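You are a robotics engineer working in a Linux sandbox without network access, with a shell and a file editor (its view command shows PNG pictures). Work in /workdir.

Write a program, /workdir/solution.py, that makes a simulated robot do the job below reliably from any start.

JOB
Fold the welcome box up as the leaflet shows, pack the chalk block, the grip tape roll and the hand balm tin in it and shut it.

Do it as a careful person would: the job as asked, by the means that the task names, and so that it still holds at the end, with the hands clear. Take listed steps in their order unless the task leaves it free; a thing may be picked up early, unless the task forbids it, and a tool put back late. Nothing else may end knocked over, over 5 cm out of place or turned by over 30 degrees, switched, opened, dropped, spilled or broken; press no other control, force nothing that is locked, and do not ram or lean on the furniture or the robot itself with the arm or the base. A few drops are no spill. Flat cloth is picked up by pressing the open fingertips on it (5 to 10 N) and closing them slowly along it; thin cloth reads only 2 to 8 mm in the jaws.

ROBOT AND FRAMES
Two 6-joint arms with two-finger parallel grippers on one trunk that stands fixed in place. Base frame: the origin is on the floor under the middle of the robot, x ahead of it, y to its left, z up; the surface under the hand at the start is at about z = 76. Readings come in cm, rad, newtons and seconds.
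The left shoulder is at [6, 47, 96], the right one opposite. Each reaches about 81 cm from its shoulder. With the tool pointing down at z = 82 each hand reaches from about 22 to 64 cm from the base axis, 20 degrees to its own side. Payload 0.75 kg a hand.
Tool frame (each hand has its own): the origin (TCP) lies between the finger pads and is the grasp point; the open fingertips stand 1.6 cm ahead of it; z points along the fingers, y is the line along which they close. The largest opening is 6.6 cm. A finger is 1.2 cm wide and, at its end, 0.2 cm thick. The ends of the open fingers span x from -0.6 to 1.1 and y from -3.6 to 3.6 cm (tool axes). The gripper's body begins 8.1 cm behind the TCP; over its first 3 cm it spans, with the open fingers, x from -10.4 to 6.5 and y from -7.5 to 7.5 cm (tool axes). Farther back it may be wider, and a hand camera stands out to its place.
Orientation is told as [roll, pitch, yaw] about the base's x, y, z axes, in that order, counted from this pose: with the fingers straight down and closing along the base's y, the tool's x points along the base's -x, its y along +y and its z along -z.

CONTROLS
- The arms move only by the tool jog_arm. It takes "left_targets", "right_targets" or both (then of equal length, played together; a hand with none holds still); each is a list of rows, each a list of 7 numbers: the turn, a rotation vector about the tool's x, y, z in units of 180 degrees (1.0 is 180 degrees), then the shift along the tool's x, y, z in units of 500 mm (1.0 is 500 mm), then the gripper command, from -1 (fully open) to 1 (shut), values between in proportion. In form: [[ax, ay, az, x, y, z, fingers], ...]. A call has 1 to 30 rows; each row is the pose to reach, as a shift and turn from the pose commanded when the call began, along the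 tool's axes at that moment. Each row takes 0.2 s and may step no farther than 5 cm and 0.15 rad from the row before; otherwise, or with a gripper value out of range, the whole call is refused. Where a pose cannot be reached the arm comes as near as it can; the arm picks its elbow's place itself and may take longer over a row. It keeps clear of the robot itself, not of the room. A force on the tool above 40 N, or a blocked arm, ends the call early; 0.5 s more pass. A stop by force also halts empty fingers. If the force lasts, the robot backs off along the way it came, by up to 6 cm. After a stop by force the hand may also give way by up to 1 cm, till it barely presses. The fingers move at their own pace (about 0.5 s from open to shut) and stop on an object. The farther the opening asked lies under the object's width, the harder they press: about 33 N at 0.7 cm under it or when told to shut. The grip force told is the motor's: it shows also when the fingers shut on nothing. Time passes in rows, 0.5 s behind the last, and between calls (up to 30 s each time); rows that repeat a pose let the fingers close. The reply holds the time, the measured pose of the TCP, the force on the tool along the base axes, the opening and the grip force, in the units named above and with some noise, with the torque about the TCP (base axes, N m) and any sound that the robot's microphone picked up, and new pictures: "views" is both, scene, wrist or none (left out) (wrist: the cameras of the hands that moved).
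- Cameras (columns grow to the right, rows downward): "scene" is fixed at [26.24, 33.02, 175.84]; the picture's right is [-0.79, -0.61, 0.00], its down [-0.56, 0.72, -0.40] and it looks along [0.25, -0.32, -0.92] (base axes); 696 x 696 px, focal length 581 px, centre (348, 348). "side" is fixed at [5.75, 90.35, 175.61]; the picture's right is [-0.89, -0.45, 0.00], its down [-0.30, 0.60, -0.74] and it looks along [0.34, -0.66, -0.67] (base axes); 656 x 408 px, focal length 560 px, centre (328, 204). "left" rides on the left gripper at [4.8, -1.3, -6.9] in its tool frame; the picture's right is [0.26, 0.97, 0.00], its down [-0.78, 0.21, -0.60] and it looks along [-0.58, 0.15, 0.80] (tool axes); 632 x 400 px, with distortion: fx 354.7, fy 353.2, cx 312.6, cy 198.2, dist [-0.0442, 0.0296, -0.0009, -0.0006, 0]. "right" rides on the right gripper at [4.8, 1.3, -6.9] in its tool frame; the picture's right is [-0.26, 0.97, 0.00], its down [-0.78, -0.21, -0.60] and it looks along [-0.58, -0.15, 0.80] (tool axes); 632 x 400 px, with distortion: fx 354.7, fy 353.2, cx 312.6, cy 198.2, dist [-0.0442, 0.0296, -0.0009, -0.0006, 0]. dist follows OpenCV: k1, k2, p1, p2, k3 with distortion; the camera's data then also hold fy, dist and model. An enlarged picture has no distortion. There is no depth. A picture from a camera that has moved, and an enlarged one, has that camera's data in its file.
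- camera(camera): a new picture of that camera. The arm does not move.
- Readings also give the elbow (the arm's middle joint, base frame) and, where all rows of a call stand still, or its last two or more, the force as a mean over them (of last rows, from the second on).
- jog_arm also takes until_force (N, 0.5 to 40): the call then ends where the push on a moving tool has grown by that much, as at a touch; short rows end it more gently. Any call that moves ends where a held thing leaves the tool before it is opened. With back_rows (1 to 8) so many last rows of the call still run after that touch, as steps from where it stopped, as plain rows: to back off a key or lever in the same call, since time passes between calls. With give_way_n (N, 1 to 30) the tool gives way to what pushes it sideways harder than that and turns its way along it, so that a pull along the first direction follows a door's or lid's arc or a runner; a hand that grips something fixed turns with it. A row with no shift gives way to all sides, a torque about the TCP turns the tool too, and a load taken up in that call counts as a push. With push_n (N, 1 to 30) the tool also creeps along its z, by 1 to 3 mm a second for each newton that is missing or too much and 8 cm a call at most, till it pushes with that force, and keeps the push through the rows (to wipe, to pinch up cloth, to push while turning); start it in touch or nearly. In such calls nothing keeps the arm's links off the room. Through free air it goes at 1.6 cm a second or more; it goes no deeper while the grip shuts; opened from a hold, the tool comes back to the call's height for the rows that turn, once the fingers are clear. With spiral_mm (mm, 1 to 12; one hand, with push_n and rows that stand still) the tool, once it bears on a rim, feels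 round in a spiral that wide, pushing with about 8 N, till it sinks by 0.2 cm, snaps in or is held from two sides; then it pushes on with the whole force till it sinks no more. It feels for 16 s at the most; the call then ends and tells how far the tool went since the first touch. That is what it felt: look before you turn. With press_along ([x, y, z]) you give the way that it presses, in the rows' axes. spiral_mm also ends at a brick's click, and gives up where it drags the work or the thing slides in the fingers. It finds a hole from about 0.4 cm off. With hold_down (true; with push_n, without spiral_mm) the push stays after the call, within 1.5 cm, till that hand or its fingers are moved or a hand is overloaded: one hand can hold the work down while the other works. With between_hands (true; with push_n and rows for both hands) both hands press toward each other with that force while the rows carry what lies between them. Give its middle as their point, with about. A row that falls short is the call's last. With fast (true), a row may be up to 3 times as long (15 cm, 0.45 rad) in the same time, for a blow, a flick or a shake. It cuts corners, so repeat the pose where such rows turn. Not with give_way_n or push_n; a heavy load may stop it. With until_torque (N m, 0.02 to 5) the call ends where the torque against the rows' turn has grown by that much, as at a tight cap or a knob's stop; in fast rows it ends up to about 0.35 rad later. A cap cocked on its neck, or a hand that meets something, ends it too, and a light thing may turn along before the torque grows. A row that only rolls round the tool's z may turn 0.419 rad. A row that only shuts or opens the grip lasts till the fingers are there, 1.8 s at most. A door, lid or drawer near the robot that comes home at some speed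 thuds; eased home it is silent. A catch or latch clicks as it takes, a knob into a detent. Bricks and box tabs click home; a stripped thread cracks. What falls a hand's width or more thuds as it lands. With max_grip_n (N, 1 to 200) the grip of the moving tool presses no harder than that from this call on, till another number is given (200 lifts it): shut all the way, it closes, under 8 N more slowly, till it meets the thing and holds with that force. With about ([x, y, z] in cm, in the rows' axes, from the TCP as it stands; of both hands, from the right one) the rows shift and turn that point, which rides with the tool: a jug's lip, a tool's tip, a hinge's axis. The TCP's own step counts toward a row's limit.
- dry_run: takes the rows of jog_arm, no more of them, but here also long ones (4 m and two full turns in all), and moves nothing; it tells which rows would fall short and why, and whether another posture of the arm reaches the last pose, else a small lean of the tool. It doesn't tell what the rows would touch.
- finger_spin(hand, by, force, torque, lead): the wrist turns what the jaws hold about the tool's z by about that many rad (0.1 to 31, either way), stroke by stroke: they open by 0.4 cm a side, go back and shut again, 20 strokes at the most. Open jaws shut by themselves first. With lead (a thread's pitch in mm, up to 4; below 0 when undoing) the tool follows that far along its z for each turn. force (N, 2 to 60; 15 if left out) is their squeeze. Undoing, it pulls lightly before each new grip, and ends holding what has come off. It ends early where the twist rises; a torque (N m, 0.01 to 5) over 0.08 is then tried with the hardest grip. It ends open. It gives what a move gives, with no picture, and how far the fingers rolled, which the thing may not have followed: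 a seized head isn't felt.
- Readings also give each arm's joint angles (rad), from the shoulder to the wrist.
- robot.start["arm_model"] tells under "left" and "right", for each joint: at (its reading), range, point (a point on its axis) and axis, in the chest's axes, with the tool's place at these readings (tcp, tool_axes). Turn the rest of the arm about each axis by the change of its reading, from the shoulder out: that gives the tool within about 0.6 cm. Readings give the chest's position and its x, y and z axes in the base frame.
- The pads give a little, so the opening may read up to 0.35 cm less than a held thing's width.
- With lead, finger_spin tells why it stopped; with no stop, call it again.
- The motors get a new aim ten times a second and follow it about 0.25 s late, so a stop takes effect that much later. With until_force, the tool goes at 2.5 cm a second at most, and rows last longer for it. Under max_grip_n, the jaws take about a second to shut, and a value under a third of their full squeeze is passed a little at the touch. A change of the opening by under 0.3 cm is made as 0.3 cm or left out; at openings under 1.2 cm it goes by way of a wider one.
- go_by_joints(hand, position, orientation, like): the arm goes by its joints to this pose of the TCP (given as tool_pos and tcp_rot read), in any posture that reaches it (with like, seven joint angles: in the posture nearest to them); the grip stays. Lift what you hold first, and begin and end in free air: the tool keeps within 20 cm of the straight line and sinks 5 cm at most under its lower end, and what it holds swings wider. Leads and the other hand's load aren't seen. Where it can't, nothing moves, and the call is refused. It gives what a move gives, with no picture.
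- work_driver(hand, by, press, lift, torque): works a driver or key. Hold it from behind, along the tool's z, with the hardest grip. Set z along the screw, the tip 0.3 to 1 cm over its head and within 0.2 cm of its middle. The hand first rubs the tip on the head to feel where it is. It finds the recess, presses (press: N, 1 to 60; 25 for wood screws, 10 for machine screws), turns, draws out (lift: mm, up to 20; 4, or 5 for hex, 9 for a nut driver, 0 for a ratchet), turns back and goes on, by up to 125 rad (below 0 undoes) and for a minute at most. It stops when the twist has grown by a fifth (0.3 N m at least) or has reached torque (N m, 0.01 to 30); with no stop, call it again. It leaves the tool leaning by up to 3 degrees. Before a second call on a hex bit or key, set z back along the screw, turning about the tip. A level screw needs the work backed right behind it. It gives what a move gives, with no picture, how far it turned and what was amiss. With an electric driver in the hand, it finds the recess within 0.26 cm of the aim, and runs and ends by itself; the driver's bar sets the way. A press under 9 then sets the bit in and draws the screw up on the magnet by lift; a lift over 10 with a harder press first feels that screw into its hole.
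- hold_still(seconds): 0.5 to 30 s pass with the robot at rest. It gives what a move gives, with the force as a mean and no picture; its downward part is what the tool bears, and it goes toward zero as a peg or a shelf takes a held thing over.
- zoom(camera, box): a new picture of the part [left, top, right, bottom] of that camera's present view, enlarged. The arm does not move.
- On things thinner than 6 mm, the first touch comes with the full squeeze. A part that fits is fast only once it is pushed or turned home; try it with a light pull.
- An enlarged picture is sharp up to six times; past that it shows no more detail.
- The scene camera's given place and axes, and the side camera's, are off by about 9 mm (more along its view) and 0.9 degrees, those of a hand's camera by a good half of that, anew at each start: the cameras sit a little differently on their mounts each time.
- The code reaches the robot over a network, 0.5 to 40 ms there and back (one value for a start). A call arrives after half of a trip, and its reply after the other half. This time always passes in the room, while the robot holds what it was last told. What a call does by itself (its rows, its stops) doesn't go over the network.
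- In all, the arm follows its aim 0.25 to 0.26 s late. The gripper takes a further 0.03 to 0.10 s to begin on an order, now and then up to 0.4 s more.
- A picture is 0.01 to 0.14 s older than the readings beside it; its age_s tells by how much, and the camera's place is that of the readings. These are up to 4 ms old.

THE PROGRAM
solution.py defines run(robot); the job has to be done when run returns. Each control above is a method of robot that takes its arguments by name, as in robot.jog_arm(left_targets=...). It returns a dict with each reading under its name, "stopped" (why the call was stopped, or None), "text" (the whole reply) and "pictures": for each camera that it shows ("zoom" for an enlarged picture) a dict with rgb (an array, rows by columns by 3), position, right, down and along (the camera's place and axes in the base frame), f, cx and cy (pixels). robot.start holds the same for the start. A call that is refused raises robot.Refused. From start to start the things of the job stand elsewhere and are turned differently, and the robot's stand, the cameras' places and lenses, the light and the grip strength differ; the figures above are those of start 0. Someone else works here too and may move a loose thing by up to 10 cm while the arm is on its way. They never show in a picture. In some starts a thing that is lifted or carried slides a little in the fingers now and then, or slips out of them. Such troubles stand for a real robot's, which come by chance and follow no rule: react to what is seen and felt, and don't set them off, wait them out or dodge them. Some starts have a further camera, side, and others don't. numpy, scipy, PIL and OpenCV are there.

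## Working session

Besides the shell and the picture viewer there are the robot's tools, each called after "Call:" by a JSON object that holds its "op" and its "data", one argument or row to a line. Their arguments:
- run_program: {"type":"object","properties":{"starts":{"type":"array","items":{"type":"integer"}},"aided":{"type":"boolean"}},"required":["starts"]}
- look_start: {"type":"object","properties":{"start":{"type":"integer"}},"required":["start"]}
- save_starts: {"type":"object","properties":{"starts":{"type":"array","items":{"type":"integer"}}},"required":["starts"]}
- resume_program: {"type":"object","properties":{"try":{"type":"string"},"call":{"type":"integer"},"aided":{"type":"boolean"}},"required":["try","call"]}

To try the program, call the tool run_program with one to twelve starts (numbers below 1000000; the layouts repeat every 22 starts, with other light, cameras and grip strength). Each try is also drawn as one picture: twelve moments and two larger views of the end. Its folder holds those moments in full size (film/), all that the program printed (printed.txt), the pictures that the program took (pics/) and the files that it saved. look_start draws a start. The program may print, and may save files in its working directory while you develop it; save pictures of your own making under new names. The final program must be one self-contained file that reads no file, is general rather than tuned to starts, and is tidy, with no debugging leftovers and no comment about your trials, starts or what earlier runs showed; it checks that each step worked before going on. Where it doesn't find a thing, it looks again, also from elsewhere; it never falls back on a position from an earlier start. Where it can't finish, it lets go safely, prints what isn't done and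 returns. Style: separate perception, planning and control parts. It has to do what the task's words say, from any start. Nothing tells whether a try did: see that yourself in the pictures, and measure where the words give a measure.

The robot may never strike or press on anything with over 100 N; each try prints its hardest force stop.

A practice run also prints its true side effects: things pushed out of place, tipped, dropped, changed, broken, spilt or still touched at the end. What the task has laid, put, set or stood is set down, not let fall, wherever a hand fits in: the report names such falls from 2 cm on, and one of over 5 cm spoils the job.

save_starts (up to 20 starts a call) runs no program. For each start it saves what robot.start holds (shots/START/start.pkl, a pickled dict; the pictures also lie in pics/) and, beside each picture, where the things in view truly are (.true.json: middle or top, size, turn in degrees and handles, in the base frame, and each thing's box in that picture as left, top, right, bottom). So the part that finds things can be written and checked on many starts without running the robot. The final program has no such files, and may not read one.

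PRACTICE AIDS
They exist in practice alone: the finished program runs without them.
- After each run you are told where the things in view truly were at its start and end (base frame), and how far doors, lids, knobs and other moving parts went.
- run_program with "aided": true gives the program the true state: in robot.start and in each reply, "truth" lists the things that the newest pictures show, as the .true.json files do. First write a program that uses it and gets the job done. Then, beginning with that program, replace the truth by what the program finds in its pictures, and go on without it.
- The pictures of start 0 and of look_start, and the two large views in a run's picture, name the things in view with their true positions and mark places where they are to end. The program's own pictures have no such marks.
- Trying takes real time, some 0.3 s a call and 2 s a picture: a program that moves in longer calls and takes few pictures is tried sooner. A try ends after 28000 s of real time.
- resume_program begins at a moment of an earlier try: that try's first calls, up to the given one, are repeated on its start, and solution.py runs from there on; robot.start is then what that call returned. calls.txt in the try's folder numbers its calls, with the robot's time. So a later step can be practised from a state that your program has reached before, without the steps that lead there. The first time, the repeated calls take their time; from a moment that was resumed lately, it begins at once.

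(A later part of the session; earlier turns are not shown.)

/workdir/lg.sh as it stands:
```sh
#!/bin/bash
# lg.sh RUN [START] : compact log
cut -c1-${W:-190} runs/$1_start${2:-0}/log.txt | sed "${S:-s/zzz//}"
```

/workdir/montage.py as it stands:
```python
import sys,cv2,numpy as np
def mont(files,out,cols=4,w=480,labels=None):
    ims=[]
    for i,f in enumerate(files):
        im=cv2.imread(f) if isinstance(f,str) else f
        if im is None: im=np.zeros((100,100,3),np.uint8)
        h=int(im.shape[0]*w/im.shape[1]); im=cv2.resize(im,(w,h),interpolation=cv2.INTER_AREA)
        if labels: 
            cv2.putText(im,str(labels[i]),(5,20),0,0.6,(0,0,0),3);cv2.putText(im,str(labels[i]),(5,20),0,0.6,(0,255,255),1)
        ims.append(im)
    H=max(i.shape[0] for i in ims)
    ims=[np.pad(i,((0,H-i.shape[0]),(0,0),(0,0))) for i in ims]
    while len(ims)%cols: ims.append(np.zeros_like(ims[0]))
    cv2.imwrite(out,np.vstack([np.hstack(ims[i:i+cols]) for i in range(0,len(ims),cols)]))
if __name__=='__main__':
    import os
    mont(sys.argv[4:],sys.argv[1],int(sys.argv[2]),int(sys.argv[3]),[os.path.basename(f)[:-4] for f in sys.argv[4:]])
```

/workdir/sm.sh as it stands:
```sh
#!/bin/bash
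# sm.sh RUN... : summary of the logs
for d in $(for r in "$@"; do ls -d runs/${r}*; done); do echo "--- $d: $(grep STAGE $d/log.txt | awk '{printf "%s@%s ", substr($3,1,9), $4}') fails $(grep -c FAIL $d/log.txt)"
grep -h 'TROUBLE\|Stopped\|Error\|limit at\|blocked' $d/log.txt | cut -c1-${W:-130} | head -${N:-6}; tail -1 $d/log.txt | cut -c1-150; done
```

Call:
{"op": "run_program", "data": {
  "starts": [1,3,7,9,11,14],
  "aided": true
}}

```text
start 1: the program ran to its end; ended at 145 s after 64 calls; force stops 4, the hardest at 40 N; side effects: none; picture: runs/069_start1/film.png
truly, at the start (base frame, cm): welcome box middle [50.7, 19.2, 76.1], turned -27.0 degrees; chalk block middle [34.6, -14.1, 78.3], turned -6.0 degrees; welcome box inside top [50.8, 19.3, 76.3], turned -27.0 degrees; grip tape roll middle [43.5, -15.7, 78.1], turned -10.0 degrees; hand balm tin middle [52.3, -17.3, 78.1], turned -10.0 degrees; goods board middle [43.5, -15.7, 76.4], turned -10.0 degrees; welcome box left front ear middle [36.7, 15.7, 76.1], turned to -0.0 degrees (shut 90.0, open 0.0); welcome box inner wall middle [44.1, 6.5, 76.1], turned to 0.0 degrees (shut 90.0, open 0.0); welcome box wall top middle [45.2, 8.7, 76.1], turned to 0.0 degrees (shut 90.0, open 0.0); table box left latch middle [63.7, -27.7, 87.9], turned to 148.0 degrees (shut 0.0, open 150.0); welcome box front wall middle [46.4, 10.9, 76.1], turned to -0.0 degrees (shut 90.0, open 0.0); welcome box left side middle [41.1, 24.1, 76.1], turned to 0.0 degrees (shut 90.0, open 0.0); welcome box right front ear middle [55.9, 5.7, 76.1], turned to -0.0 degrees (shut 90.0, open 0.0); welcome box left back ear middle [45.3, 32.4, 76.1], turned to 0.0 degrees (shut 90.0, open 0.0); welcome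 box right side middle [60.3, 14.2, 76.1], turned to -0.0 degrees (shut 90.0, open 0.0); welcome box back wall middle [55.0, 27.5, 76.1], turned to -0.0 degrees (shut 90.0, open 0.0)
truly, at the end (base frame, cm): welcome box middle [53.4, 17.7, 76.1], turned -28.0 degrees; chalk block middle [34.6, -14.1, 78.3], turned -6.0 degrees; welcome box inside top [53.4, 17.8, 76.3], turned -28.0 degrees; grip tape roll middle [43.5, -15.7, 78.1], turned -10.0 degrees; hand balm tin middle [52.3, -17.3, 78.1], turned -10.0 degrees; teal t-shirt middle [39.8, -58.6, 79.0], its own corners (two of the hem, then the upper outer ends) [[32.1, -56.5, 76.2], [38.7, -61.4, 76.5], [38.6, -67.1, 76.1], [34.3, -49.6, 76.1]], the middle of its top edge [49.7, -61.0, 76.9], 18% lying open; kitchen scale tare button middle [54.4, -81.5, 77.9], slid to -0.0 (shut 0.0, open 0.2); table box right latch middle [64.3, -62.4, 87.9], turned to 148.0 degrees (shut 0.0, open 150.0)
truly, parts that move: welcome box left front ear turns from 90 (shut) to 0 (open) degrees: -0 at the start, -0 to -0 on the way, -0 at the end; welcome box inner wall turns from 90 (shut) to 0 (open) degrees: 0 at the start, 0 to 0 on the way, -0 at the end; welcome box wall top turns from 90 (shut) to 0 (open) degrees: 0 at the start, 0 to 0 on the way, -0 at the end; table box left latch turns from 0 (shut) to 150 (open) degrees: 148 at the start, 148 to 148 on the way, 148 at the end; welcome box front wall turns from 90 (shut) to 0 (open) degrees: -0 at the start, -0 to 0.1 on the way, 0 at the end; welcome box left side turns from 90 (shut) to 0 (open) degrees: 0 at the start, 0 to 23.4 on the way, 23.4 at the end; welcome box right front ear turns from 90 (shut) to 0 (open) degrees: -0 at the start, -0 to -0 on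 the way, 0 at the end; welcome box left back ear turns from 90 (shut) to 0 (open) degrees: 0 at the start, 0 to 0 on the way, 0 at the end

start 3: the program ran to its end; ended at 1908 s after 814 calls; force stops 30, the hardest at 40 N; side effects: box was pushed out of place; picture: runs/069_start3/film.png
truly, at the start (base frame, cm): welcome box middle [44.9, 35.8, 76.1], turned -129.0 degrees; chalk block middle [36.8, -4.3, 78.3], turned 25.0 degrees; welcome box inside top [45.0, 35.7, 76.3], turned -129.0 degrees; grip tape roll middle [45.2, -1.0, 78.1], turned 21.0 degrees; hand balm tin middle [53.6, 2.2, 78.1], turned 21.0 degrees; goods board middle [45.2, -1.0, 76.4], turned 21.0 degrees; welcome box back wall middle [52.1, 29.9, 76.1], turned to -0.0 degrees (shut 90.0, open 0.0); table box left latch middle [58.7, -12.7, 87.9], turned to 148.0 degrees (shut 0.0, open 150.0); welcome box right side middle [38.0, 27.4, 76.1], turned to 0.0 degrees (shut 90.0, open 0.0); welcome box front wall middle [37.6, 41.7, 76.1], turned to -0.0 degrees (shut 90.0, open 0.0); welcome box left side middle [51.7, 44.2, 76.1], turned to 0.0 degrees (shut 90.0, open 0.0); welcome box right back ear middle [45.2, 21.6, 76.1], turned to 0.0 degrees (shut 90.0, open 0.0); welcome box left back ear middle [58.9, 38.3, 76.1], turned to 0.0 degrees (shut 90.0, open 0.0); welcome box wall top middle [35.7, 43.3, 76.1], turned to -0.0 degrees (shut 90.0, open 0.0); welcome box right front ear middle [30.7, 33.5, 76.1], turned to -0.0 degrees (shut 90.0, open 0.0); welcome box left front ear middle [44.3, 50.2, 76.1], turned to -0.0 degrees (shut 90.0, open 0.0)
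truly, at the end (base frame, cm): welcome box middle [48.3, 25.5, 76.2], turned -11.0 degrees; chalk block middle [35.7, -1.5, 78.3], turned 26.0 degrees; welcome box inside top [48.4, 25.7, 76.3], turned -11.0 degrees; grip tape roll middle [44.0, 2.4, 78.1], turned 27.0 degrees; hand balm tin middle [52.3, 5.3, 78.1], turned 22.0 degrees; table box right latch middle [33.8, -39.2, 92.2], turned to 148.3 degrees (shut 0.0, open 150.0); kitchen scale tare button middle [49.4, -66.5, 77.9], slid to -0.0 (shut 0.0, open 0.2); teal t-shirt middle [34.8, -44.0, 78.3], its own corners (two of the hem, then the upper outer ends) [[26.9, -41.5, 76.2], [33.5, -46.7, 76.3], [33.6, -52.3, 76.1], [29.4, -34.6, 76.1]], the middle of its top edge [44.7, -46.3, 77.1], 18% lying open; welcome box left lid wing middle [42.2, 45.4, 76.2], turned to 0.8 degrees (shut 90.0, open 0.0)
truly, parts that move: welcome box back wall turns from 90 (shut) to 0 (open) degrees: -0 at the start, -1 to 0.3 on the way, -0 at the end; table box left latch turns from 0 (shut) to 150 (open) degrees: 148 at the start, 148 to 148.1 on the way, 148.1 at the end; welcome box right side turns from 90 (shut) to 0 (open) degrees: 0 at the start, 0 to 140.6 on the way, 89.8 at the end; welcome box front wall turns from 90 (shut) to 0 (open) degrees: -0 at the start, -0.2 to 89.8 on the way, 89.3 at the end; welcome box left side turns from 90 (shut) to 0 (open) degrees: 0 at the start, 0 to 140.8 on the way, 89.6 at the end; welcome box right back ear turns from 90 (shut) to 0 (open) degrees: 0 at the start, -13.1 to 143.9 on the way, 74.8 at the end; welcome box left back ear turns from 90 (shut) to 0 (open) degrees: 0 at the start, -13.1 to 136.1 on the way, 70.4 at the end; welcome box wall top turns from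 90 (shut) to 0 (open) degrees: -0 at the start, -0 to 158.3 on the way, 85 at the end

start 7: the program ran to its end; ended at 2180 s after 864 calls; force stops 0; side effects: box was pushed out of place; picture: runs/069_start7/film.png
truly, at the start (base frame, cm): welcome box middle [42.4, 16.7, 76.1], turned -89.0 degrees; chalk block middle [36.8, -1.7, 78.3], turned -92.0 degrees; welcome box inside top [42.5, 16.7, 76.3], turned -89.0 degrees; grip tape roll middle [35.8, -10.6, 78.1], turned -96.0 degrees; hand balm tin middle [34.8, -19.6, 78.1], turned -96.0 degrees; welcome box front wall middle [33.0, 16.5, 76.1], turned to -0.0 degrees (shut 90.0, open 0.0); welcome box wall top middle [30.5, 16.4, 76.1], turned to -0.0 degrees (shut 90.0, open 0.0); welcome box inner wall middle [28.1, 16.4, 76.1], turned to 0.0 degrees (shut 90.0, open 0.0); welcome box right front ear middle [33.1, 5.7, 76.1], turned to -0.0 degrees (shut 90.0, open 0.0); goods board middle [35.8, -10.6, 76.4], turned -96.0 degrees; welcome box left front ear middle [32.6, 27.3, 76.1], turned to -0.0 degrees (shut 90.0, open 0.0); welcome box right side middle [42.6, 5.9, 76.1], turned to 0.0 degrees (shut 90.0, open 0.0); welcome box left side middle [42.1, 27.5, 76.1], turned to 0.0 degrees (shut 90.0, open 0.0); welcome box back wall middle [51.7, 16.9, 76.1], turned to -0.0 degrees (shut 90.0, open 0.0); welcome box right back ear middle [51.8, 6.1, 76.1], turned to 0.0 degrees (shut 90.0, open 0.0); welcome box left back ear middle [51.4, 27.7, 76.1], turned to 0.0 degrees (shut 90.0, open 0.0)
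truly, at the end (base frame, cm): welcome box middle [41.3, 19.9, 76.1], turned -11.0 degrees; chalk block middle [41.6, 23.0, 77.7], turned -11.0 degrees; welcome box inside top [41.3, 20.0, 76.3], turned -11.0 degrees; grip tape roll middle [45.5, 17.8, 77.5], turned -62.0 degrees; hand balm tin middle [36.2, 19.7, 77.5], turned -55.0 degrees; teal t-shirt middle [34.8, -53.6, 79.0], its own corners (two of the hem, then the upper outer ends) [[27.1, -51.5, 76.2], [33.7, -56.4, 76.5], [33.6, -62.1, 76.1], [29.3, -44.6, 76.1]], the middle of its top edge [44.7, -56.0, 76.9], 18% lying open; kitchen scale middle [58.0, -71.0, 76.9], turned -90.0 degrees
truly, parts that move: welcome box front wall turns from 90 (shut) to 0 (open) degrees: -0 at the start, -0.3 to 89.9 on the way, 89.3 at the end; welcome box wall top turns from 90 (shut) to 0 (open) degrees: -0 at the start, -0 to 159.3 on the way, 91.7 at the end; welcome box inner wall turns from 90 (shut) to 0 (open) degrees: 0 at the start, -1.2 to 107.7 on the way, 87.4 at the end; welcome box right front ear turns from 90 (shut) to 0 (open) degrees: -0 at the start, -8.9 to 140.7 on the way, 89.5 at the end; welcome box left front ear turns from 90 (shut) to 0 (open) degrees: -0 at the start, -10.7 to 131.5 on the way, 89.5 at the end; welcome box right side turns from 90 (shut) to 0 (open) degrees: 0 at the start, 0 to 138.6 on the way, 89.5 at the end; welcome box left side turns from 90 (shut) to 0 (open) degrees: 0 at the start, 0 to 139.5 on the way, 89.5 at the end; welcome box back wall turns from 90 (shut) to 0 (open) degrees: -0 at the start, -1 to 90.6 on the way, 87.2 at the end

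start 9: the program ran to its end; ended at 98 s after 45 calls; force stops 2, the hardest at 40 N; side effects: none; picture: runs/069_start9/film.png
truly, at the start (base frame, cm): welcome box middle [56.7, 30.2, 76.1], turned -22.0 degrees; chalk block middle [40.5, 9.0, 78.3], turned -87.0 degrees; welcome box inside top [56.8, 30.3, 76.3], turned -22.0 degrees; grip tape roll middle [40.4, 0.0, 78.1], turned -91.0 degrees; hand balm tin middle [40.3, -9.0, 78.1], turned -91.0 degrees; goods board middle [40.4, 0.0, 76.4], turned -91.0 degrees; welcome box left front ear middle [43.1, 25.4, 76.1], turned to -0.0 degrees (shut 90.0, open 0.0); welcome box left side middle [46.7, 34.2, 76.1], turned to 0.0 degrees (shut 90.0, open 0.0); welcome box left back ear middle [50.2, 42.8, 76.1], turned to 0.0 degrees (shut 90.0, open 0.0); welcome box front wall middle [53.2, 21.5, 76.1], turned to -0.0 degrees (shut 90.0, open 0.0); welcome box wall top middle [52.3, 19.2, 76.1], turned to 0.0 degrees (shut 90.0, open 0.0); welcome box inner wall middle [51.4, 17.0, 76.1], turned to 0.0 degrees (shut 90.0, open 0.0); welcome box back wall middle [60.2, 38.8, 76.1], turned to -0.0 degrees (shut 90.0, open 0.0); table box left latch middle [68.7, -12.7, 87.9], turned to 148.0 degrees (shut 0.0, open 150.0); welcome box left lid wing middle [54.5, 50.9, 76.1], turned to 0.0 degrees (shut 90.0, open 0.0); welcome box right front ear middle [63.1, 17.3, 76.1], turned to -0.0 degrees (shut 90.0, open 0.0)
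truly, at the end (base frame, cm): welcome box middle [58.9, 29.6, 76.2], turned -20.0 degrees; chalk block middle [40.5, 9.0, 78.3], turned -87.0 degrees; welcome box inside top [59.0, 29.8, 76.3], turned -20.0 degrees; grip tape roll middle [40.4, 0.0, 78.1], turned -91.0 degrees; hand balm tin middle [40.3, -9.0, 78.1], turned -91.0 degrees; teal t-shirt middle [44.8, -43.6, 79.0], its own corners (two of the hem, then the upper outer ends) [[37.1, -41.5, 76.2], [43.7, -46.4, 76.5], [43.6, -52.1, 76.1], [39.3, -34.6, 76.1]], the middle of its top edge [54.7, -46.0, 76.9], 18% lying open
truly, parts that move: welcome box left front ear turns from 90 (shut) to 0 (open) degrees: -0 at the start, -0 to 0.1 on the way, 0.1 at the end; welcome box left side turns from 90 (shut) to 0 (open) degrees: 0 at the start, 0 to 95.6 on the way, 44.6 at the end; welcome box left back ear turns from 90 (shut) to 0 (open) degrees: 0 at the start, 0 to 0 on the way, 0 at the end; welcome box front wall turns from 90 (shut) to 0 (open) degrees: -0 at the start, -0 to 0.3 on the way, 0.2 at the end; welcome box wall top turns from 90 (shut) to 0 (open) degrees: 0 at the start, 0 to 0 on the way, -0 at the end; welcome box inner wall turns from 90 (shut) to 0 (open) degrees: 0 at the start, 0 to 0 on the way, -0 at the end; welcome box back wall turns from 90 (shut) to 0 (open) degrees: -0 at the start, -0 to 0.1 on the way, -0 at the end; table box left latch turns from 0 (shut) to 150 (open) degrees: 148 at the start, 148 to 148 on the way, 148 at the end

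start 11: the program ran to its end; ended at 2632 s after 1137 calls; force stops 0; side effects: none; picture: runs/069_start11/film.png
truly, at the start (base frame, cm): welcome box middle [44.6, 14.9, 76.1], turned 33.0 degrees; chalk block middle [34.0, -15.2, 78.3], turned -2.0 degrees; welcome box inside top [44.5, 15.0, 76.3], turned 33.0 degrees; grip tape roll middle [42.9, -16.1, 78.1], turned -6.0 degrees; hand balm tin middle [51.9, -17.1, 78.1], turned -6.0 degrees; goods board middle [42.9, -16.1, 76.4], turned -6.0 degrees; table box left latch middle [58.7, -32.7, 87.9], turned to 148.0 degrees (shut 0.0, open 150.0); welcome box left side middle [35.5, 8.9, 76.1], turned to -0.0 degrees (shut 90.0, open 0.0); welcome box left back ear middle [30.5, 16.7, 76.1], turned to 0.0 degrees (shut 90.0, open 0.0); welcome box left front ear middle [40.8, 1.0, 76.1], turned to -0.0 degrees (shut 90.0, open 0.0); welcome box left lid wing middle [26.3, 24.9, 76.1], turned to 0.0 degrees (shut 90.0, open 0.0); welcome box back wall middle [39.5, 22.7, 76.1], turned to -0.0 degrees (shut 90.0, open 0.0); welcome box front wall middle [49.7, 7.1, 76.1], turned to -0.0 degrees (shut 90.0, open 0.0); welcome box wall top middle [51.1, 5.0, 76.1], turned to 0.0 degrees (shut 90.0, open 0.0); welcome box lid middle [34.7, 30.0, 76.1], turned to -0.0 degrees (shut 90.0, open 0.0); welcome box inner wall middle [52.4, 2.9, 76.1], turned to 0.0 degrees (shut 90.0, open 0.0)
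truly, at the end (base frame, cm): welcome box middle [43.2, 21.7, 76.1], turned -17.0 degrees; chalk block middle [44.1, 24.6, 77.7], turned 73.0 degrees; welcome box inside top [43.2, 21.9, 76.3], turned -17.0 degrees; grip tape roll middle [47.0, 19.1, 77.5], turned 25.0 degrees; hand balm tin middle [38.3, 22.5, 77.5], turned 28.0 degrees; teal t-shirt middle [34.8, -63.6, 79.0], its own corners (two of the hem, then the upper outer ends) [[27.1, -61.5, 76.2], [33.7, -66.4, 76.5], [33.6, -72.1, 76.1], [29.3, -54.6, 76.1]], the middle of its top edge [44.7, -66.0, 76.9], 18% lying open; table box right latch middle [59.3, -67.4, 87.9], turned to 148.0 degrees (shut 0.0, open 150.0); kitchen scale tare button middle [49.4, -86.5, 77.9], slid to -0.0 (shut 0.0, open 0.2); kitchen scale middle [58.0, -81.0, 76.9], turned -90.0 degrees
truly, parts that move: table box left latch turns from 0 (shut) to 150 (open) degrees: 148 at the start, 148 to 148 on the way, 148 at the end; welcome box left side turns from 90 (shut) to 0 (open) degrees: -0 at the start, -0 to 142.1 on the way, 89.3 at the end; welcome box left back ear turns from 90 (shut) to 0 (open) degrees: 0 at the start, -17 to 143.2 on the way, 86.4 at the end; welcome box left front ear turns from 90 (shut) to 0 (open) degrees: -0 at the start, -17.1 to 137.4 on the way, 89.5 at the end; welcome box left lid wing turns from 90 (shut) to 0 (open) degrees: 0 at the start, 0 to 152.2 on the way, 87.8 at the end; welcome box back wall turns from 90 (shut) to 0 (open) degrees: -0 at the start, -1.3 to 90.6 on the way, 52.6 at the end; welcome box front wall turns from 90 (shut) to 0 (open) degrees: -0 at the start, -0.2 to 90.6 on the way, 89.3 at the end; welcome box wall top turns from 90 (shut) to 0 (open) degrees: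 0 at the start, 0 to 158.1 on the way, 92.1 at the end

start 14: the program ran to its end; ended at 1858 s after 713 calls; force stops 0; side effects: none; picture: runs/069_start14/film.png
truly, at the start (base frame, cm): welcome box middle [43.1, 10.0, 76.1], turned 15.0 degrees; chalk block middle [31.9, -15.8, 78.3], turned 9.0 degrees; welcome box inside top [43.0, 10.2, 76.3], turned 15.0 degrees; grip tape roll middle [40.8, -15.0, 78.1], turned 5.0 degrees; hand balm tin middle [49.8, -14.3, 78.1], turned 5.0 degrees; goods board middle [40.8, -15.0, 76.4], turned 5.0 degrees; welcome box left side middle [32.6, 7.2, 76.1], turned to -0.0 degrees (shut 90.0, open 0.0); welcome box left back ear middle [30.3, 16.2, 76.1], turned to 0.0 degrees (shut 90.0, open 0.0); welcome box left front ear middle [35.1, -2.0, 76.1], turned to -0.0 degrees (shut 90.0, open 0.0); welcome box inner wall middle [46.7, -3.8, 76.1], turned to 0.0 degrees (shut 90.0, open 0.0); welcome box left lid wing middle [28.9, 25.3, 76.1], turned to 0.0 degrees (shut 90.0, open 0.0); welcome box back wall middle [40.7, 19.0, 76.1], turned to -0.0 degrees (shut 90.0, open 0.0); welcome box wall top middle [46.1, -1.4, 76.1], turned to 0.0 degrees (shut 90.0, open 0.0); welcome box front wall middle [45.5, 1.0, 76.1], turned to -0.0 degrees (shut 90.0, open 0.0); table box left latch middle [58.7, -32.7, 87.9], turned to 148.0 degrees (shut 0.0, open 150.0); welcome box lid middle [38.4, 27.5, 76.1], turned to -0.0 degrees (shut 90.0, open 0.0)
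truly, at the end (base frame, cm): welcome box middle [40.4, 25.1, 76.2], turned 2.0 degrees; chalk block middle [31.9, -15.8, 78.3], turned 9.0 degrees; welcome box inside top [40.4, 25.2, 76.3], turned 2.0 degrees; grip tape roll middle [40.8, -15.0, 78.1], turned 5.0 degrees; hand balm tin middle [49.8, -14.3, 78.1], turned 5.0 degrees; teal t-shirt middle [34.8, -63.5, 79.0], its own corners (two of the hem, then the upper outer ends) [[27.1, -61.5, 76.2], [33.7, -66.4, 76.5], [33.6, -72.1, 76.1], [29.3, -54.6, 76.1]], the middle of its top edge [44.7, -66.0, 76.9], 18% lying open; welcome box lid flap middle [39.5, 51.5, 76.2], turned to 0.9 degrees (shut 90.0, open 0.0); welcome box left lid wing middle [29.9, 43.1, 76.2], turned to 1.2 degrees (shut 90.0, open 0.0); welcome box lid middle [39.7, 43.2, 76.1], turned to 0.0 degrees (shut 90.0, open 0.0); kitchen scale middle [58.0, -81.0, 76.9], turned -90.0 degrees
truly, parts that move: welcome box left side turns from 90 (shut) to 0 (open) degrees: -0 at the start, -0 to 140.3 on the way, 89 at the end; welcome box left back ear turns from 90 (shut) to 0 (open) degrees: 0 at the start, -12.4 to 132.9 on the way, 68.2 at the end; welcome box left front ear turns from 90 (shut) to 0 (open) degrees: -0 at the start, -12.4 to 133.2 on the way, 89.5 at the end; welcome box inner wall turns from 90 (shut) to 0 (open) degrees: 0 at the start, -1.1 to 107.2 on the way, 94.7 at the end; welcome box left lid wing turns from 90 (shut) to 0 (open) degrees: 0 at the start, 0 to 1.2 on the way, 1.2 at the end; welcome box back wall turns from 90 (shut) to 0 (open) degrees: -0 at the start, -0.9 to 0.2 on the way, -0 at the end; welcome box wall top turns from 90 (shut) to 0 (open) degrees: 0 at the start, 0 to 158.1 on the way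, 84.3 at the end; welcome box front wall turns from 90 (shut) to 0 (open) degrees: -0 at the start, -0.2 to 89.7 on the way, 89.3 at the end
```

```bash
cd /workdir; ls -d runs/* | tail -6; ./sm.sh 069 07
```

```text
runs/069_start1
runs/069_start11
runs/069_start14
runs/069_start3
runs/069_start7
runs/069_start9
--- runs/069_start1: find_blan@0 fold_side@20  fails 0
  >> 22 stopped in row 12 (left hand): the force on the tool passed its limit at 40 N (the readings are from after the stop); the 
  >> 33 stopped in row 3 (left hand): the force on the tool passed its limit at 40 N (the readings are from after the stop); the c
  >> 43 stopped in row 1 (left hand): the force on the tool passed its limit at 40 N (the readings are from after the stop); the c
  >> 54 stopped in row 19 (left hand): the force on the tool passed its limit at 40 N (the readings are from after the stop); the 
57 note TROUBLE the left arm cannot reach [53.4, 17.7, 76.1] -28.0 0 ls=23
59 note TROUBLE the left arm cannot reach [53.4, 17.7, 76.1] -28.0 0 ls=23
64 over  
--- runs/069_start11: find_blan@0 fold_side@20 fold_ears@99 fold_fron@153 roll_over@237 fold_lid_@342 raise_bac@520 pack_all@593 shut@691  fails 4
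842 note TROUBLE the lid does not stay shut [42.1, 20.5, 76.1] -13.0 0 flap=23 lid=55 lw=88 rw=88 back=53 lbe=86 top=91 rbe=87 ls=
987 note TROUBLE the lid does not stay shut [42.6, 21.1, 76.1] -16.0 0 flap=22 lw=88 lid=55 rw=88 top=92 ls=89 lfe=90 inner=88 lbe
1134 note TROUBLE the lid does not stay shut [43.2, 21.7, 76.1] -17.0 0 flap=21 lw=88 lid=55 top=92 rw=88 ls=89 lfe=90 inner=87 lb
Stopped, as the lid does not stay shut. Not done: shutting the box.
1137 over  
--- runs/069_start14: find_blan@0 fold_side@20 fold_ears@135 fold_fron@190 roll_over@278 fold_lid_@346  fails 0
463 note TROUBLE the right wing does not stay up [39.9, 24.6, 76.2] 4.0 0 rbe=78 lbe=68 rs=89 ls=89 top=83 inner=96
584 note TROUBLE the right wing does not stay up [40.5, 25.2, 76.2] 2.0 0 rbe=78 lbe=68 rs=89 ls=89 top=84 inner=95
710 note TROUBLE the right wing does not stay up [40.4, 25.1, 76.2] 2.0 0 rbe=78 rw=27 lbe=68 rs=89 ls=89 top=84 rfe=90
Stopped, as the right wing does not stay up. Not done: creasing the lid's wings and flap; folding up the back wall; packing the go
713 over  
--- runs/069_start3: find_blan@0 fold_side@20 fold_ears@102 fold_fron@147 roll_over@237 fold_lid_@306  fails 1
  >> 361 stopped in row 11 (left hand): the force on the tool passed its limit at 40 N (the readings are from after the stop); the
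  >> 376 stopped in row 11 (left hand): the force on the tool passed its limit at 40 N (the readings are from after the stop); the
  >> 391 stopped in row 11 (left hand): the force on the tool passed its limit at 40 N (the readings are from after the stop); the
  >> 406 stopped in row 11 (left hand): the force on the tool passed its limit at 40 N (the readings are from after the stop); the
  >> 421 stopped in row 11 (left hand): the force on the tool passed its limit at 40 N (the readings are from after the stop); the
  >> 435 stopped in row 10 (left hand): the force on the tool passed its limit at 40 N (the readings are from after the stop); the
814 over  
--- runs/069_start7: find_blan@0 fold_side@19 fold_ears@122 fold_fron@215 roll_over@288 fold_lid_@356 raise_bac@683 pack_all@744 shut@824  fails 3
473 note TROUBLE the right wing does not stay up [40.3, 25.3, 76.2] 3.0 0 rbe=77 rw=4 lbe=68 rs=89 ls=90 top=85 inner=94
602 note TROUBLE the right wing does not stay up [41.4, 25.7, 76.2] -3.0 0 rw=59 rbe=77 lbe=68 rs=89 ls=89 top=86 inner=93
864 over  
--- runs/069_start9: find_blan@0 fold_side@19  fails 0
  >> 23 stopped in row 19 (left hand): the force on the tool passed its limit at 40 N (the readings are from after the stop); the 
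  >> 35 stopped in row 1 (left hand): the force on the tool passed its limit at 40 N (the readings are from after the stop); the c
38 note TROUBLE the left arm cannot reach [58.9, 29.6, 76.2] -20.0 0 ls=45
40 note TROUBLE the left arm cannot reach [58.9, 29.6, 76.2] -20.0 0 ls=45
42 note TROUBLE the left arm cannot reach [58.9, 29.6, 76.2] -20.0 0 ls=45
Stopped, as the left arm cannot reach. Not done: folding up the sides; folding in the ears; folding up the front wall; rolling the
45 over  ls: cannot access 'runs/07*': No such file or directory
```

```bash
cd /workdir
ls runs/069_start7/film runs/069_start3/film | tr '\n' ' '; cat runs/069_start7/printed.txt | cut -c1-600 | head; python3 montage.py v/m.png 4 390 runs/069_start3/film/00* runs/069_start3/film/04* runs/069_start3/film/06* runs/069_start3/film/11* runs/069_start7/film/00* runs/069_start7/film/03* runs/069_start7/film/06* runs/069_start7/film/11*
```

```text
runs/069_start3/film: 00_0s.png 01_54s.png 02_90s.png 03_160s.png 04_268s.png 05_440s.png 06_625s.png 07_869s.png 08_1070s.png 09_1325s.png 10_1553s.png 11_1908s.png  runs/069_start7/film: 00_0s.png 01_49s.png 02_126s.png 03_208s.png 04_331s.png 05_497s.png 06_763s.png 07_944s.png 08_1170s.png 09_1445s.png 10_1880s.png 11_2180s.png 
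```

View /workdir/v/m.png

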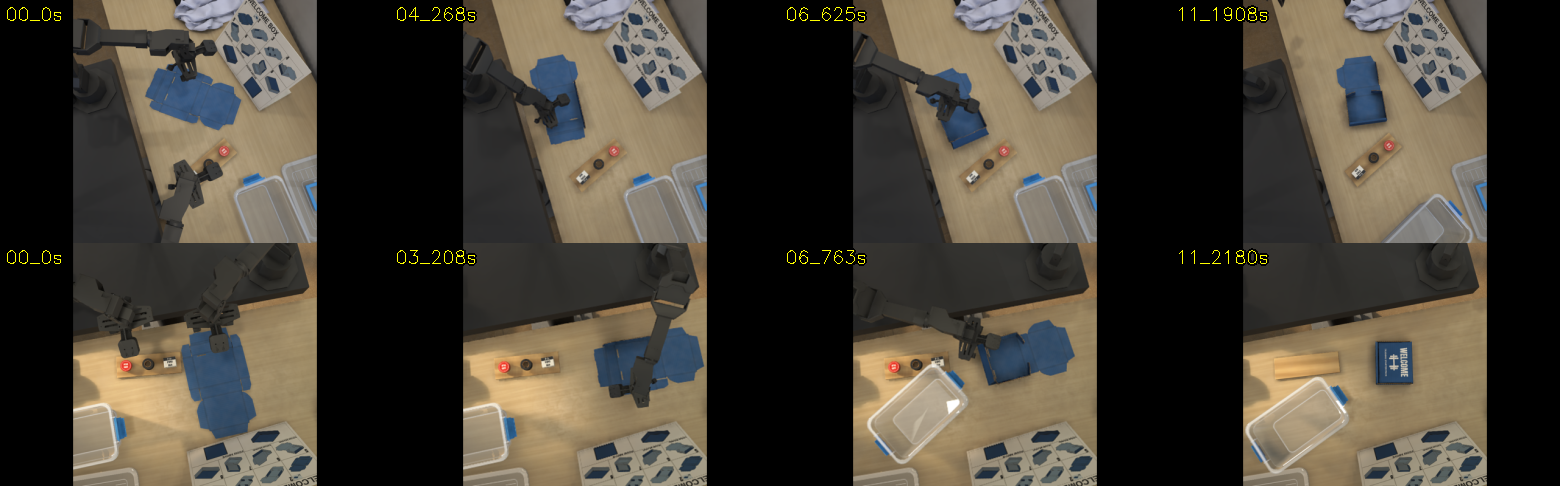

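```bash
cd /workdir; W=170 ./lg.sh 069 1 | sed -n '8,40p' | sed 's/(the readings.*//'; W=170 ./lg.sh 069 9 | sed -n '9,32p' | sed 's/(the readings.*//'
```

```text
18 t49 see left ok [130 132] [ 50.6  18.9 -27.5]  | true [50.7, 19.2] -27.0  
20 t54 see left ok [203 207] [ 50.6  18.9 -27.5]  | true [50.7, 19.2] -27.0  
== STAGE fold_sides 20 t54
  >> 22 stopped in row 12 (left hand): the force on the tool passed its limit at 40 N 
   22 l lag [0. 0. 0.] F [-4.4, 2.2, 3.9] w 6.58 gf 0.1
23 note bent to 57 [50.8, 19.1, 76.1] -27.0 0 
   24 l lag [ 0.23 -0.11  0.77] F [8.1, -3.1, -7.2] w 6.6 gf 0.1
   25 l lag [ 0.36 -0.18  0.8 ] F [-1.1, -0.9, -7.9] w 6.6 gf 0.1
   26 l lag [ 0.36 -0.06  0.88] F [-0.4, -0.5, -8.1] w 6.6 gf 0.2
29 t72 see left ok [246 269] [ 50.8  18.8 -27.2]  | true [51.0, 19.1] -27.0  
   31 l lag [-0.02  0.11  0.04] F [-14.9, 8.6, 33.1] w 6.6 gf 0.1
   32 l lag [-0.02  0.11  0.02] F [-16.5, 9.5, 34.3] w 6.55 gf 6.7
  >> 33 stopped in row 3 (left hand): the force on the tool passed its limit at 40 N 
   33 l lag [0. 0. 0.] F [7.8, -1.6, 2.4] w 6.5 gf 5.1
34 note bent to 58 [51.3, 18.8, 76.1] -27.0 0 
   35 l lag [ 0.32 -0.11  0.71] F [7.5, -2.7, -7.8] w 6.6 gf 0.2
   36 l lag [ 0.38 -0.05  0.84] F [-2.0, -0.5, -7.9] w 6.6 gf 0.2
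   37 l lag [0.32 0.01 0.88] F [-0.4, -0.1, -7.6] w 6.6 gf 0.0
40 t98 see left ok [251 287] [ 51.5  18.4 -27.3]  | true [51.6, 18.7] -27.0  
   42 l lag [-0.02  0.16  0.  ] F [-21.5, 11.8, 31.8] w 6.6 gf 0.0
  >> 43 stopped in row 1 (left hand): the force on the tool passed its limit at 40 N 
   43 l lag [0. 0. 0.] F [-4.0, 3.0, 2.4] w 6.55 gf 7.2
44 note bent to 55 [51.8, 18.7, 76.1] -27.0 0 
   45 l lag [ 0.23 -0.09  0.76] F [1.5, -1.6, -6.8] w 6.6 gf 0.0
   46 l lag [ 0.43 -0.08  0.85] F [-1.6, -0.6, -7.4] w 6.6 gf 0.0
   47 l lag [0.38 0.07 0.84] F [0.7, -0.3, -8.2] w 6.6 gf 0.0
50 t117 see left ok [249 271] [ 51.9  18.3 -26.9] ls=2 | true [52.0, 18.6] -27.0  
   52 l lag [0.05 0.13 0.  ] F [-20.2, 12.2, 31.9] w 6.6 gf 0.2
   53 l lag [ 0.09  0.1  -0.  ] F [-15.9, 10.1, 32.2] w 6.58 gf 7.7
  >> 54 stopped in row 19 (left hand): the force on the tool passed its limit at 40 N 
   54 l lag [0. 0. 0.] F [8.3, -2.9, -0.1] w 5.51 gf 0.1
55 note bent to 56 [53.3, 17.7, 76.2] -28.0 0 ls=23
   56 l lag [ 0.29 -0.12  1.05] F [24.4, -9.6, -6.8] w 6.32 gf 0.0
19 t47 see left ok [142 161] [ 56.3  30.6 -22.3]  | true [56.7, 30.2] -22.0  
== STAGE fold_sides 19 t47
   21 l lag [-0.08 -0.05 -0.01] F [-22.5, 10.9, 30.1] w 6.61 gf 0.0
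   22 l lag [ 0.03 -0.08 -0.01] F [-18.3, 7.4, 28.5] w 6.54 gf 8.4
  >> 23 stopped in row 19 (left hand): the force on the tool passed its limit at 40 N 
   23 l lag [0. 0. 0.] F [15.2, -9.1, 3.8] w 5.74 gf 3.0
24 note bent to 57 [57.7, 29.9, 76.1] -21.0 0 ls=48
   25 l lag [ 0.29 -0.13  0.98] F [21.4, -11.1, -5.9] w 6.54 gf 0.1
   26 l lag [ 0.19 -0.09  1.12] F [-23.8, 14.0, 1.0] w 6.54 gf 0.0
   27 l lag [ 0.11 -0.11  0.92] F [-3.1, 0.4, -8.3] w 6.54 gf 0.0
30 t75 see left ok [234 262] [ 57.3  30.2 -21. ] ls=20 | true [57.7, 29.9] -21.0  ls=21
   32 l lag [-0.16 -0.13  0.22] F [2.5, -2.5, 4.7] w 6.54 gf 0.0
   33 l lag [-0.11 -0.14 -0.02] F [-12.8, 4.7, 27.6] w 5.78 gf 7.7
   34 l lag [ 0.04 -0.01 -0.56] F [-19.7, 9.2, 25.0] w 3.31 gf 0.1
  >> 35 stopped in row 1 (left hand): the force on the tool passed its limit at 40 N 
   35 l lag [0. 0. 0.] F [-3.1, 1.0, 5.9] w 4.22 gf 0.1
36 note bent to 83 [57.8, 29.9, 76.1] -21.0 0 ls=81
   37 l lag [ 0.29 -0.14  0.63] F [5.4, -2.4, -7.8] w 5.05 gf 0.0
38 note TROUBLE the left arm cannot reach [58.9, 29.6, 76.2] -20.0 0 ls=45
   39 l lag [ 0.45 -0.12  0.91] F [17.8, -9.1, -6.4] w 6.57 gf 0.0
40 note TROUBLE the left arm cannot reach [58.9, 29.6, 76.2] -20.0 0 ls=45
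   41 l lag [ 0.45 -0.16  0.83] F [-1.6, 1.3, -5.9] w 6.57 gf 0.1
42 note TROUBLE the left arm cannot reach [58.9, 29.6, 76.2] -20.0 0 ls=45
Stopped, as the left arm cannot reach. Not done: folding up the sides; folding in the ears; folding up the front wall; rolling the inner wall over; creasing the lid's win
```

```bash
cd /workdir && S='s/[rl][fb]e=[0-9?]* *//g;s/\(front\|[lr]s\|inner\|top\)=[0-9?]* *//g;s/(the readings.*//' W=250 ./lg.sh 069 14 | sed -n '/STAGE fold_lid/,/^400/p' | head -42; for s in 3 7 11; do echo == $s; S='s/[rl][fb]e=[0-9?]* *//g;s/\(front\|[lr]s\|inner\|top\)=[0-9?]* *//g;s/(the readings.*//' W=250 ./lg.sh 069 $s | sed -n '/STAGE fold_lid/,/STAGE raise/p' | grep ' see ' | sed 's/ t[0-9]* see left ok \[[0-9 ]*\]//;s/| true.*\] [-0-9.]* /|/' | head -14 | tr '\n' ';'; done
```

```text
== STAGE fold_lid_flaps 346 t830
   348 l lag [-0.08 -0.03  0.06] F [1.3, -3.0, 5.2] w 5.02 gf 0.0
   349 l lag [-0.12  0.04 -0.11] F [-1.1, 0.4, 4.1] w 1.42 gf 0.0
   350 l lag [-0.03 -0.09  0.01] F [-9.4, 6.5, 1.9] w 0.2 gf 20.2
   351 l lag [ 0.06 -0.12 -0.  ] F [-0.1, 0.0, -7.7] w 3.0 gf 0.0
   352 l lag [ 0.05 -0.02 -0.12] F [-0.1, 0.9, -9.2] w 3.0 gf 0.0
354 t847 see left ok [186 187] [42.  25.9 -2.5] | true [42.3, 25.5] -3.0  
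   356 l lag [ 0.11  0.13 -0.01] F [18.1, 1.2, 14.0] w 6.6 gf 0.1
   357 l lag [-0.02  0.15  0.  ] F [13.4, 0.6, 15.4] w 6.53 gf 6.8
   358 l lag [-1.17  0.21 -1.38] F [2.1, 0.7, 4.4] w 0.0 gf 19.9
359 note bent to 57 [42.6, 25.4, 76.1] -3.0 0 
   360 l lag [-0.34  0.28 -0.11] F [-13.9, 0.5, 15.8] w 6.24 gf 1.3
   361 l lag [-0.16  0.09 -0.1 ] F [8.3, 1.4, -8.2] w 6.6 gf 0.1
   362 l lag [ 0.05 -0.    0.05] F [-1.3, -0.8, -8.4] w 6.6 gf 0.1
364 t878 see left ok [74 74] [41.5 25.8 -0.8] | true [41.8, 25.4] -1.0  
   366 l lag [0.15 0.12 0.01] F [17.5, 1.7, 13.9] w 6.6 gf 0.1
   367 l lag [0.04 0.16 0.  ] F [10.8, -0.5, 16.1] w 6.53 gf 8.2
   368 l lag [-0.96  0.08 -1.06] F [4.3, 0.7, 9.1] w 1.45 gf 0.1
369 note bent to 57 [42.0, 25.3, 76.2] -1.0 0 
   370 l lag [-0.34  0.16 -0.09] F [-16.7, 0.1, 17.4] w 6.14 gf 1.8
   371 l lag [-0.1   0.08 -0.04] F [10.4, 0.2, -7.5] w 6.53 gf 0.2
   372 l lag [-0.01  0.05  0.02] F [-2.0, -1.4, -7.8] w 6.53 gf 0.0
374 t906 see left ok [75 75] [41.2 25.7  0.6] | true [41.5, 25.3] 0.0  
   376 l lag [0.15 0.14 0.02] F [14.3, 0.5, 14.1] w 6.6 gf 1.5
   377 l lag [0.09 0.15 0.02] F [13.5, 1.2, 15.3] w 6.53 gf 9.0
   378 l lag [-1.    0.08 -1.09] F [2.2, 0.9, 9.8] w 1.25 gf 0.0
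379 note bent to 58 [41.7, 25.1, 76.2] 1.0 0 
   380 l lag [-0.35  0.17 -0.06] F [-14.8, -0.1, 17.1] w 6.3 gf 1.5
   381 l lag [-0.19  0.12 -0.08] F [11.1, 1.1, -6.9] w 6.6 gf 0.0
   382 l lag [ 0.02  0.03 -0.08] F [-0.8, -0.9, -8.1] w 6.6 gf 0.0
384 t936 see left ok [74 74] [40.8 25.5  1.8] | true [41.1, 25.1] 1.0  
   386 l lag [0.16 0.11 0.03] F [13.3, -0.1, 15.9] w 6.6 gf 0.5
   387 l lag [0.11 0.13 0.03] F [12.2, 0.7, 15.7] w 6.53 gf 8.1
   388 l lag [-0.96  0.05 -1.07] F [3.6, -0.4, 9.2] w 1.39 gf 0.1
389 note bent to 58 [41.2, 25.0, 76.2] 2.0 0 
   390 l lag [-0.37  0.12 -0.09] F [-16.9, 1.6, 18.2] w 6.17 gf 1.8
   391 l lag [-0.13  0.08 -0.08] F [9.9, 1.0, -7.8] w 6.57 gf 0.0
   392 l lag [ 0.04  0.1  -0.09] F [-1.3, -1.1, -8.0] w 6.57 gf 0.1
394 t965 see left ok [74 74] [40.4 25.4  3.1] | true [40.7, 25.0] 3.0  
   396 l lag [0.14 0.06 0.03] F [14.3, 0.8, 13.9] w 6.6 gf 1.0
   397 l lag [0.1  0.08 0.03] F [12.9, 0.0, 14.7] w 6.53 gf 7.2
   398 l lag [-1.18  0.12 -1.28] F [2.6, 0.4, 4.5] w 0.0 gf 2.9
== 3
314 [42.1 26.1 -2.2] | ;324 [41.8 25.9 -0.7] rw=5 | rw=5 ;334 [40.9 25.7  1.3] rw=23? | rw=26 ;336 [40.9 25.7  1.2] rw=24 | rw=26 ;339 [40.9 25.7  1.2] rw=26 | rw=26 ;351 [41.  25.6  1.7] rw=90 | rw=90 ;359 [45.1 26.2 -7.1] rw=90 | ;368 [45.5 26.1 -7.3] lw=3 rw=90 | rw=90 ;370 [45.5 26.1 -7.4] lw=2 rw=90 | rw=90 ;373 [45.5 26.1 -7.4] rw=91 | rw=90 ;383 [46.  26.1 -7.6] lw=3 rw=90 | rw=90 ;385 [46.  26.1 -7.7] rw=90 | rw=90 ;388 [46.  26.1 -7.7] rw=90 | rw=90 ;398 [46.4 26.  -8. ] lw=3 rw=90 | rw=90 ;== 7
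364 [42.1 26.1 -3.5] | ;374 [41.8 26.  -3. ] | ;384 [41.3 26.  -1.4] | ;394 [41.1 25.8 -0.1] | ;404 [40.4 25.7  1.2] | ;414 [40.1 25.5  2.4] | ;424 [39.6 25.3  3.9] | ;432 [42.1 25.7 -3.6] | ;442 [41.7 25.6 -2.1] | ;452 [41.3 25.6 -0.4] | rw=2 ;462 [40.9 25.4  0.8] rw=4 | rw=4 ;472 [40.5 25.3  2.4] rw=4 | rw=4 ;477 [40.5 25.4  2.4] rw=5 | ;487 [40.1 25.1  3.9] rw=4 | rw=5 ;== 11
350 [42.  25.7 -3.1] | ;360 [41.5 25.6 -1.5] | ;370 [41.2 25.4  0.6] rw=3 | rw=3 ;380 [40.5 25.2  1.5] rw=3 | rw=4 ;390 [40.1 25.   2.6] rw=4 | rw=5 ;400 [39.9 24.9  3.6] rw=5 | rw=5 ;408 [41.9 25.9 -3.5] rw=5 | ;418 [41.4 25.8 -2.2] rw=4 | rw=5 ;428 [41.  25.7 -0.3] rw=5 | rw=5 ;438 [40.1 25.5  1.7] rw=23? | rw=27 ;440 [40.1 25.4  1.6] rw=24 | rw=27 ;443 [40.1 25.4  1.6] rw=26 | rw=27 ;455 [39.8 25.2  4.8] rw=90 | rw=90 ;463 [44.9 25.8 -8. ] rw=91 | ;
```

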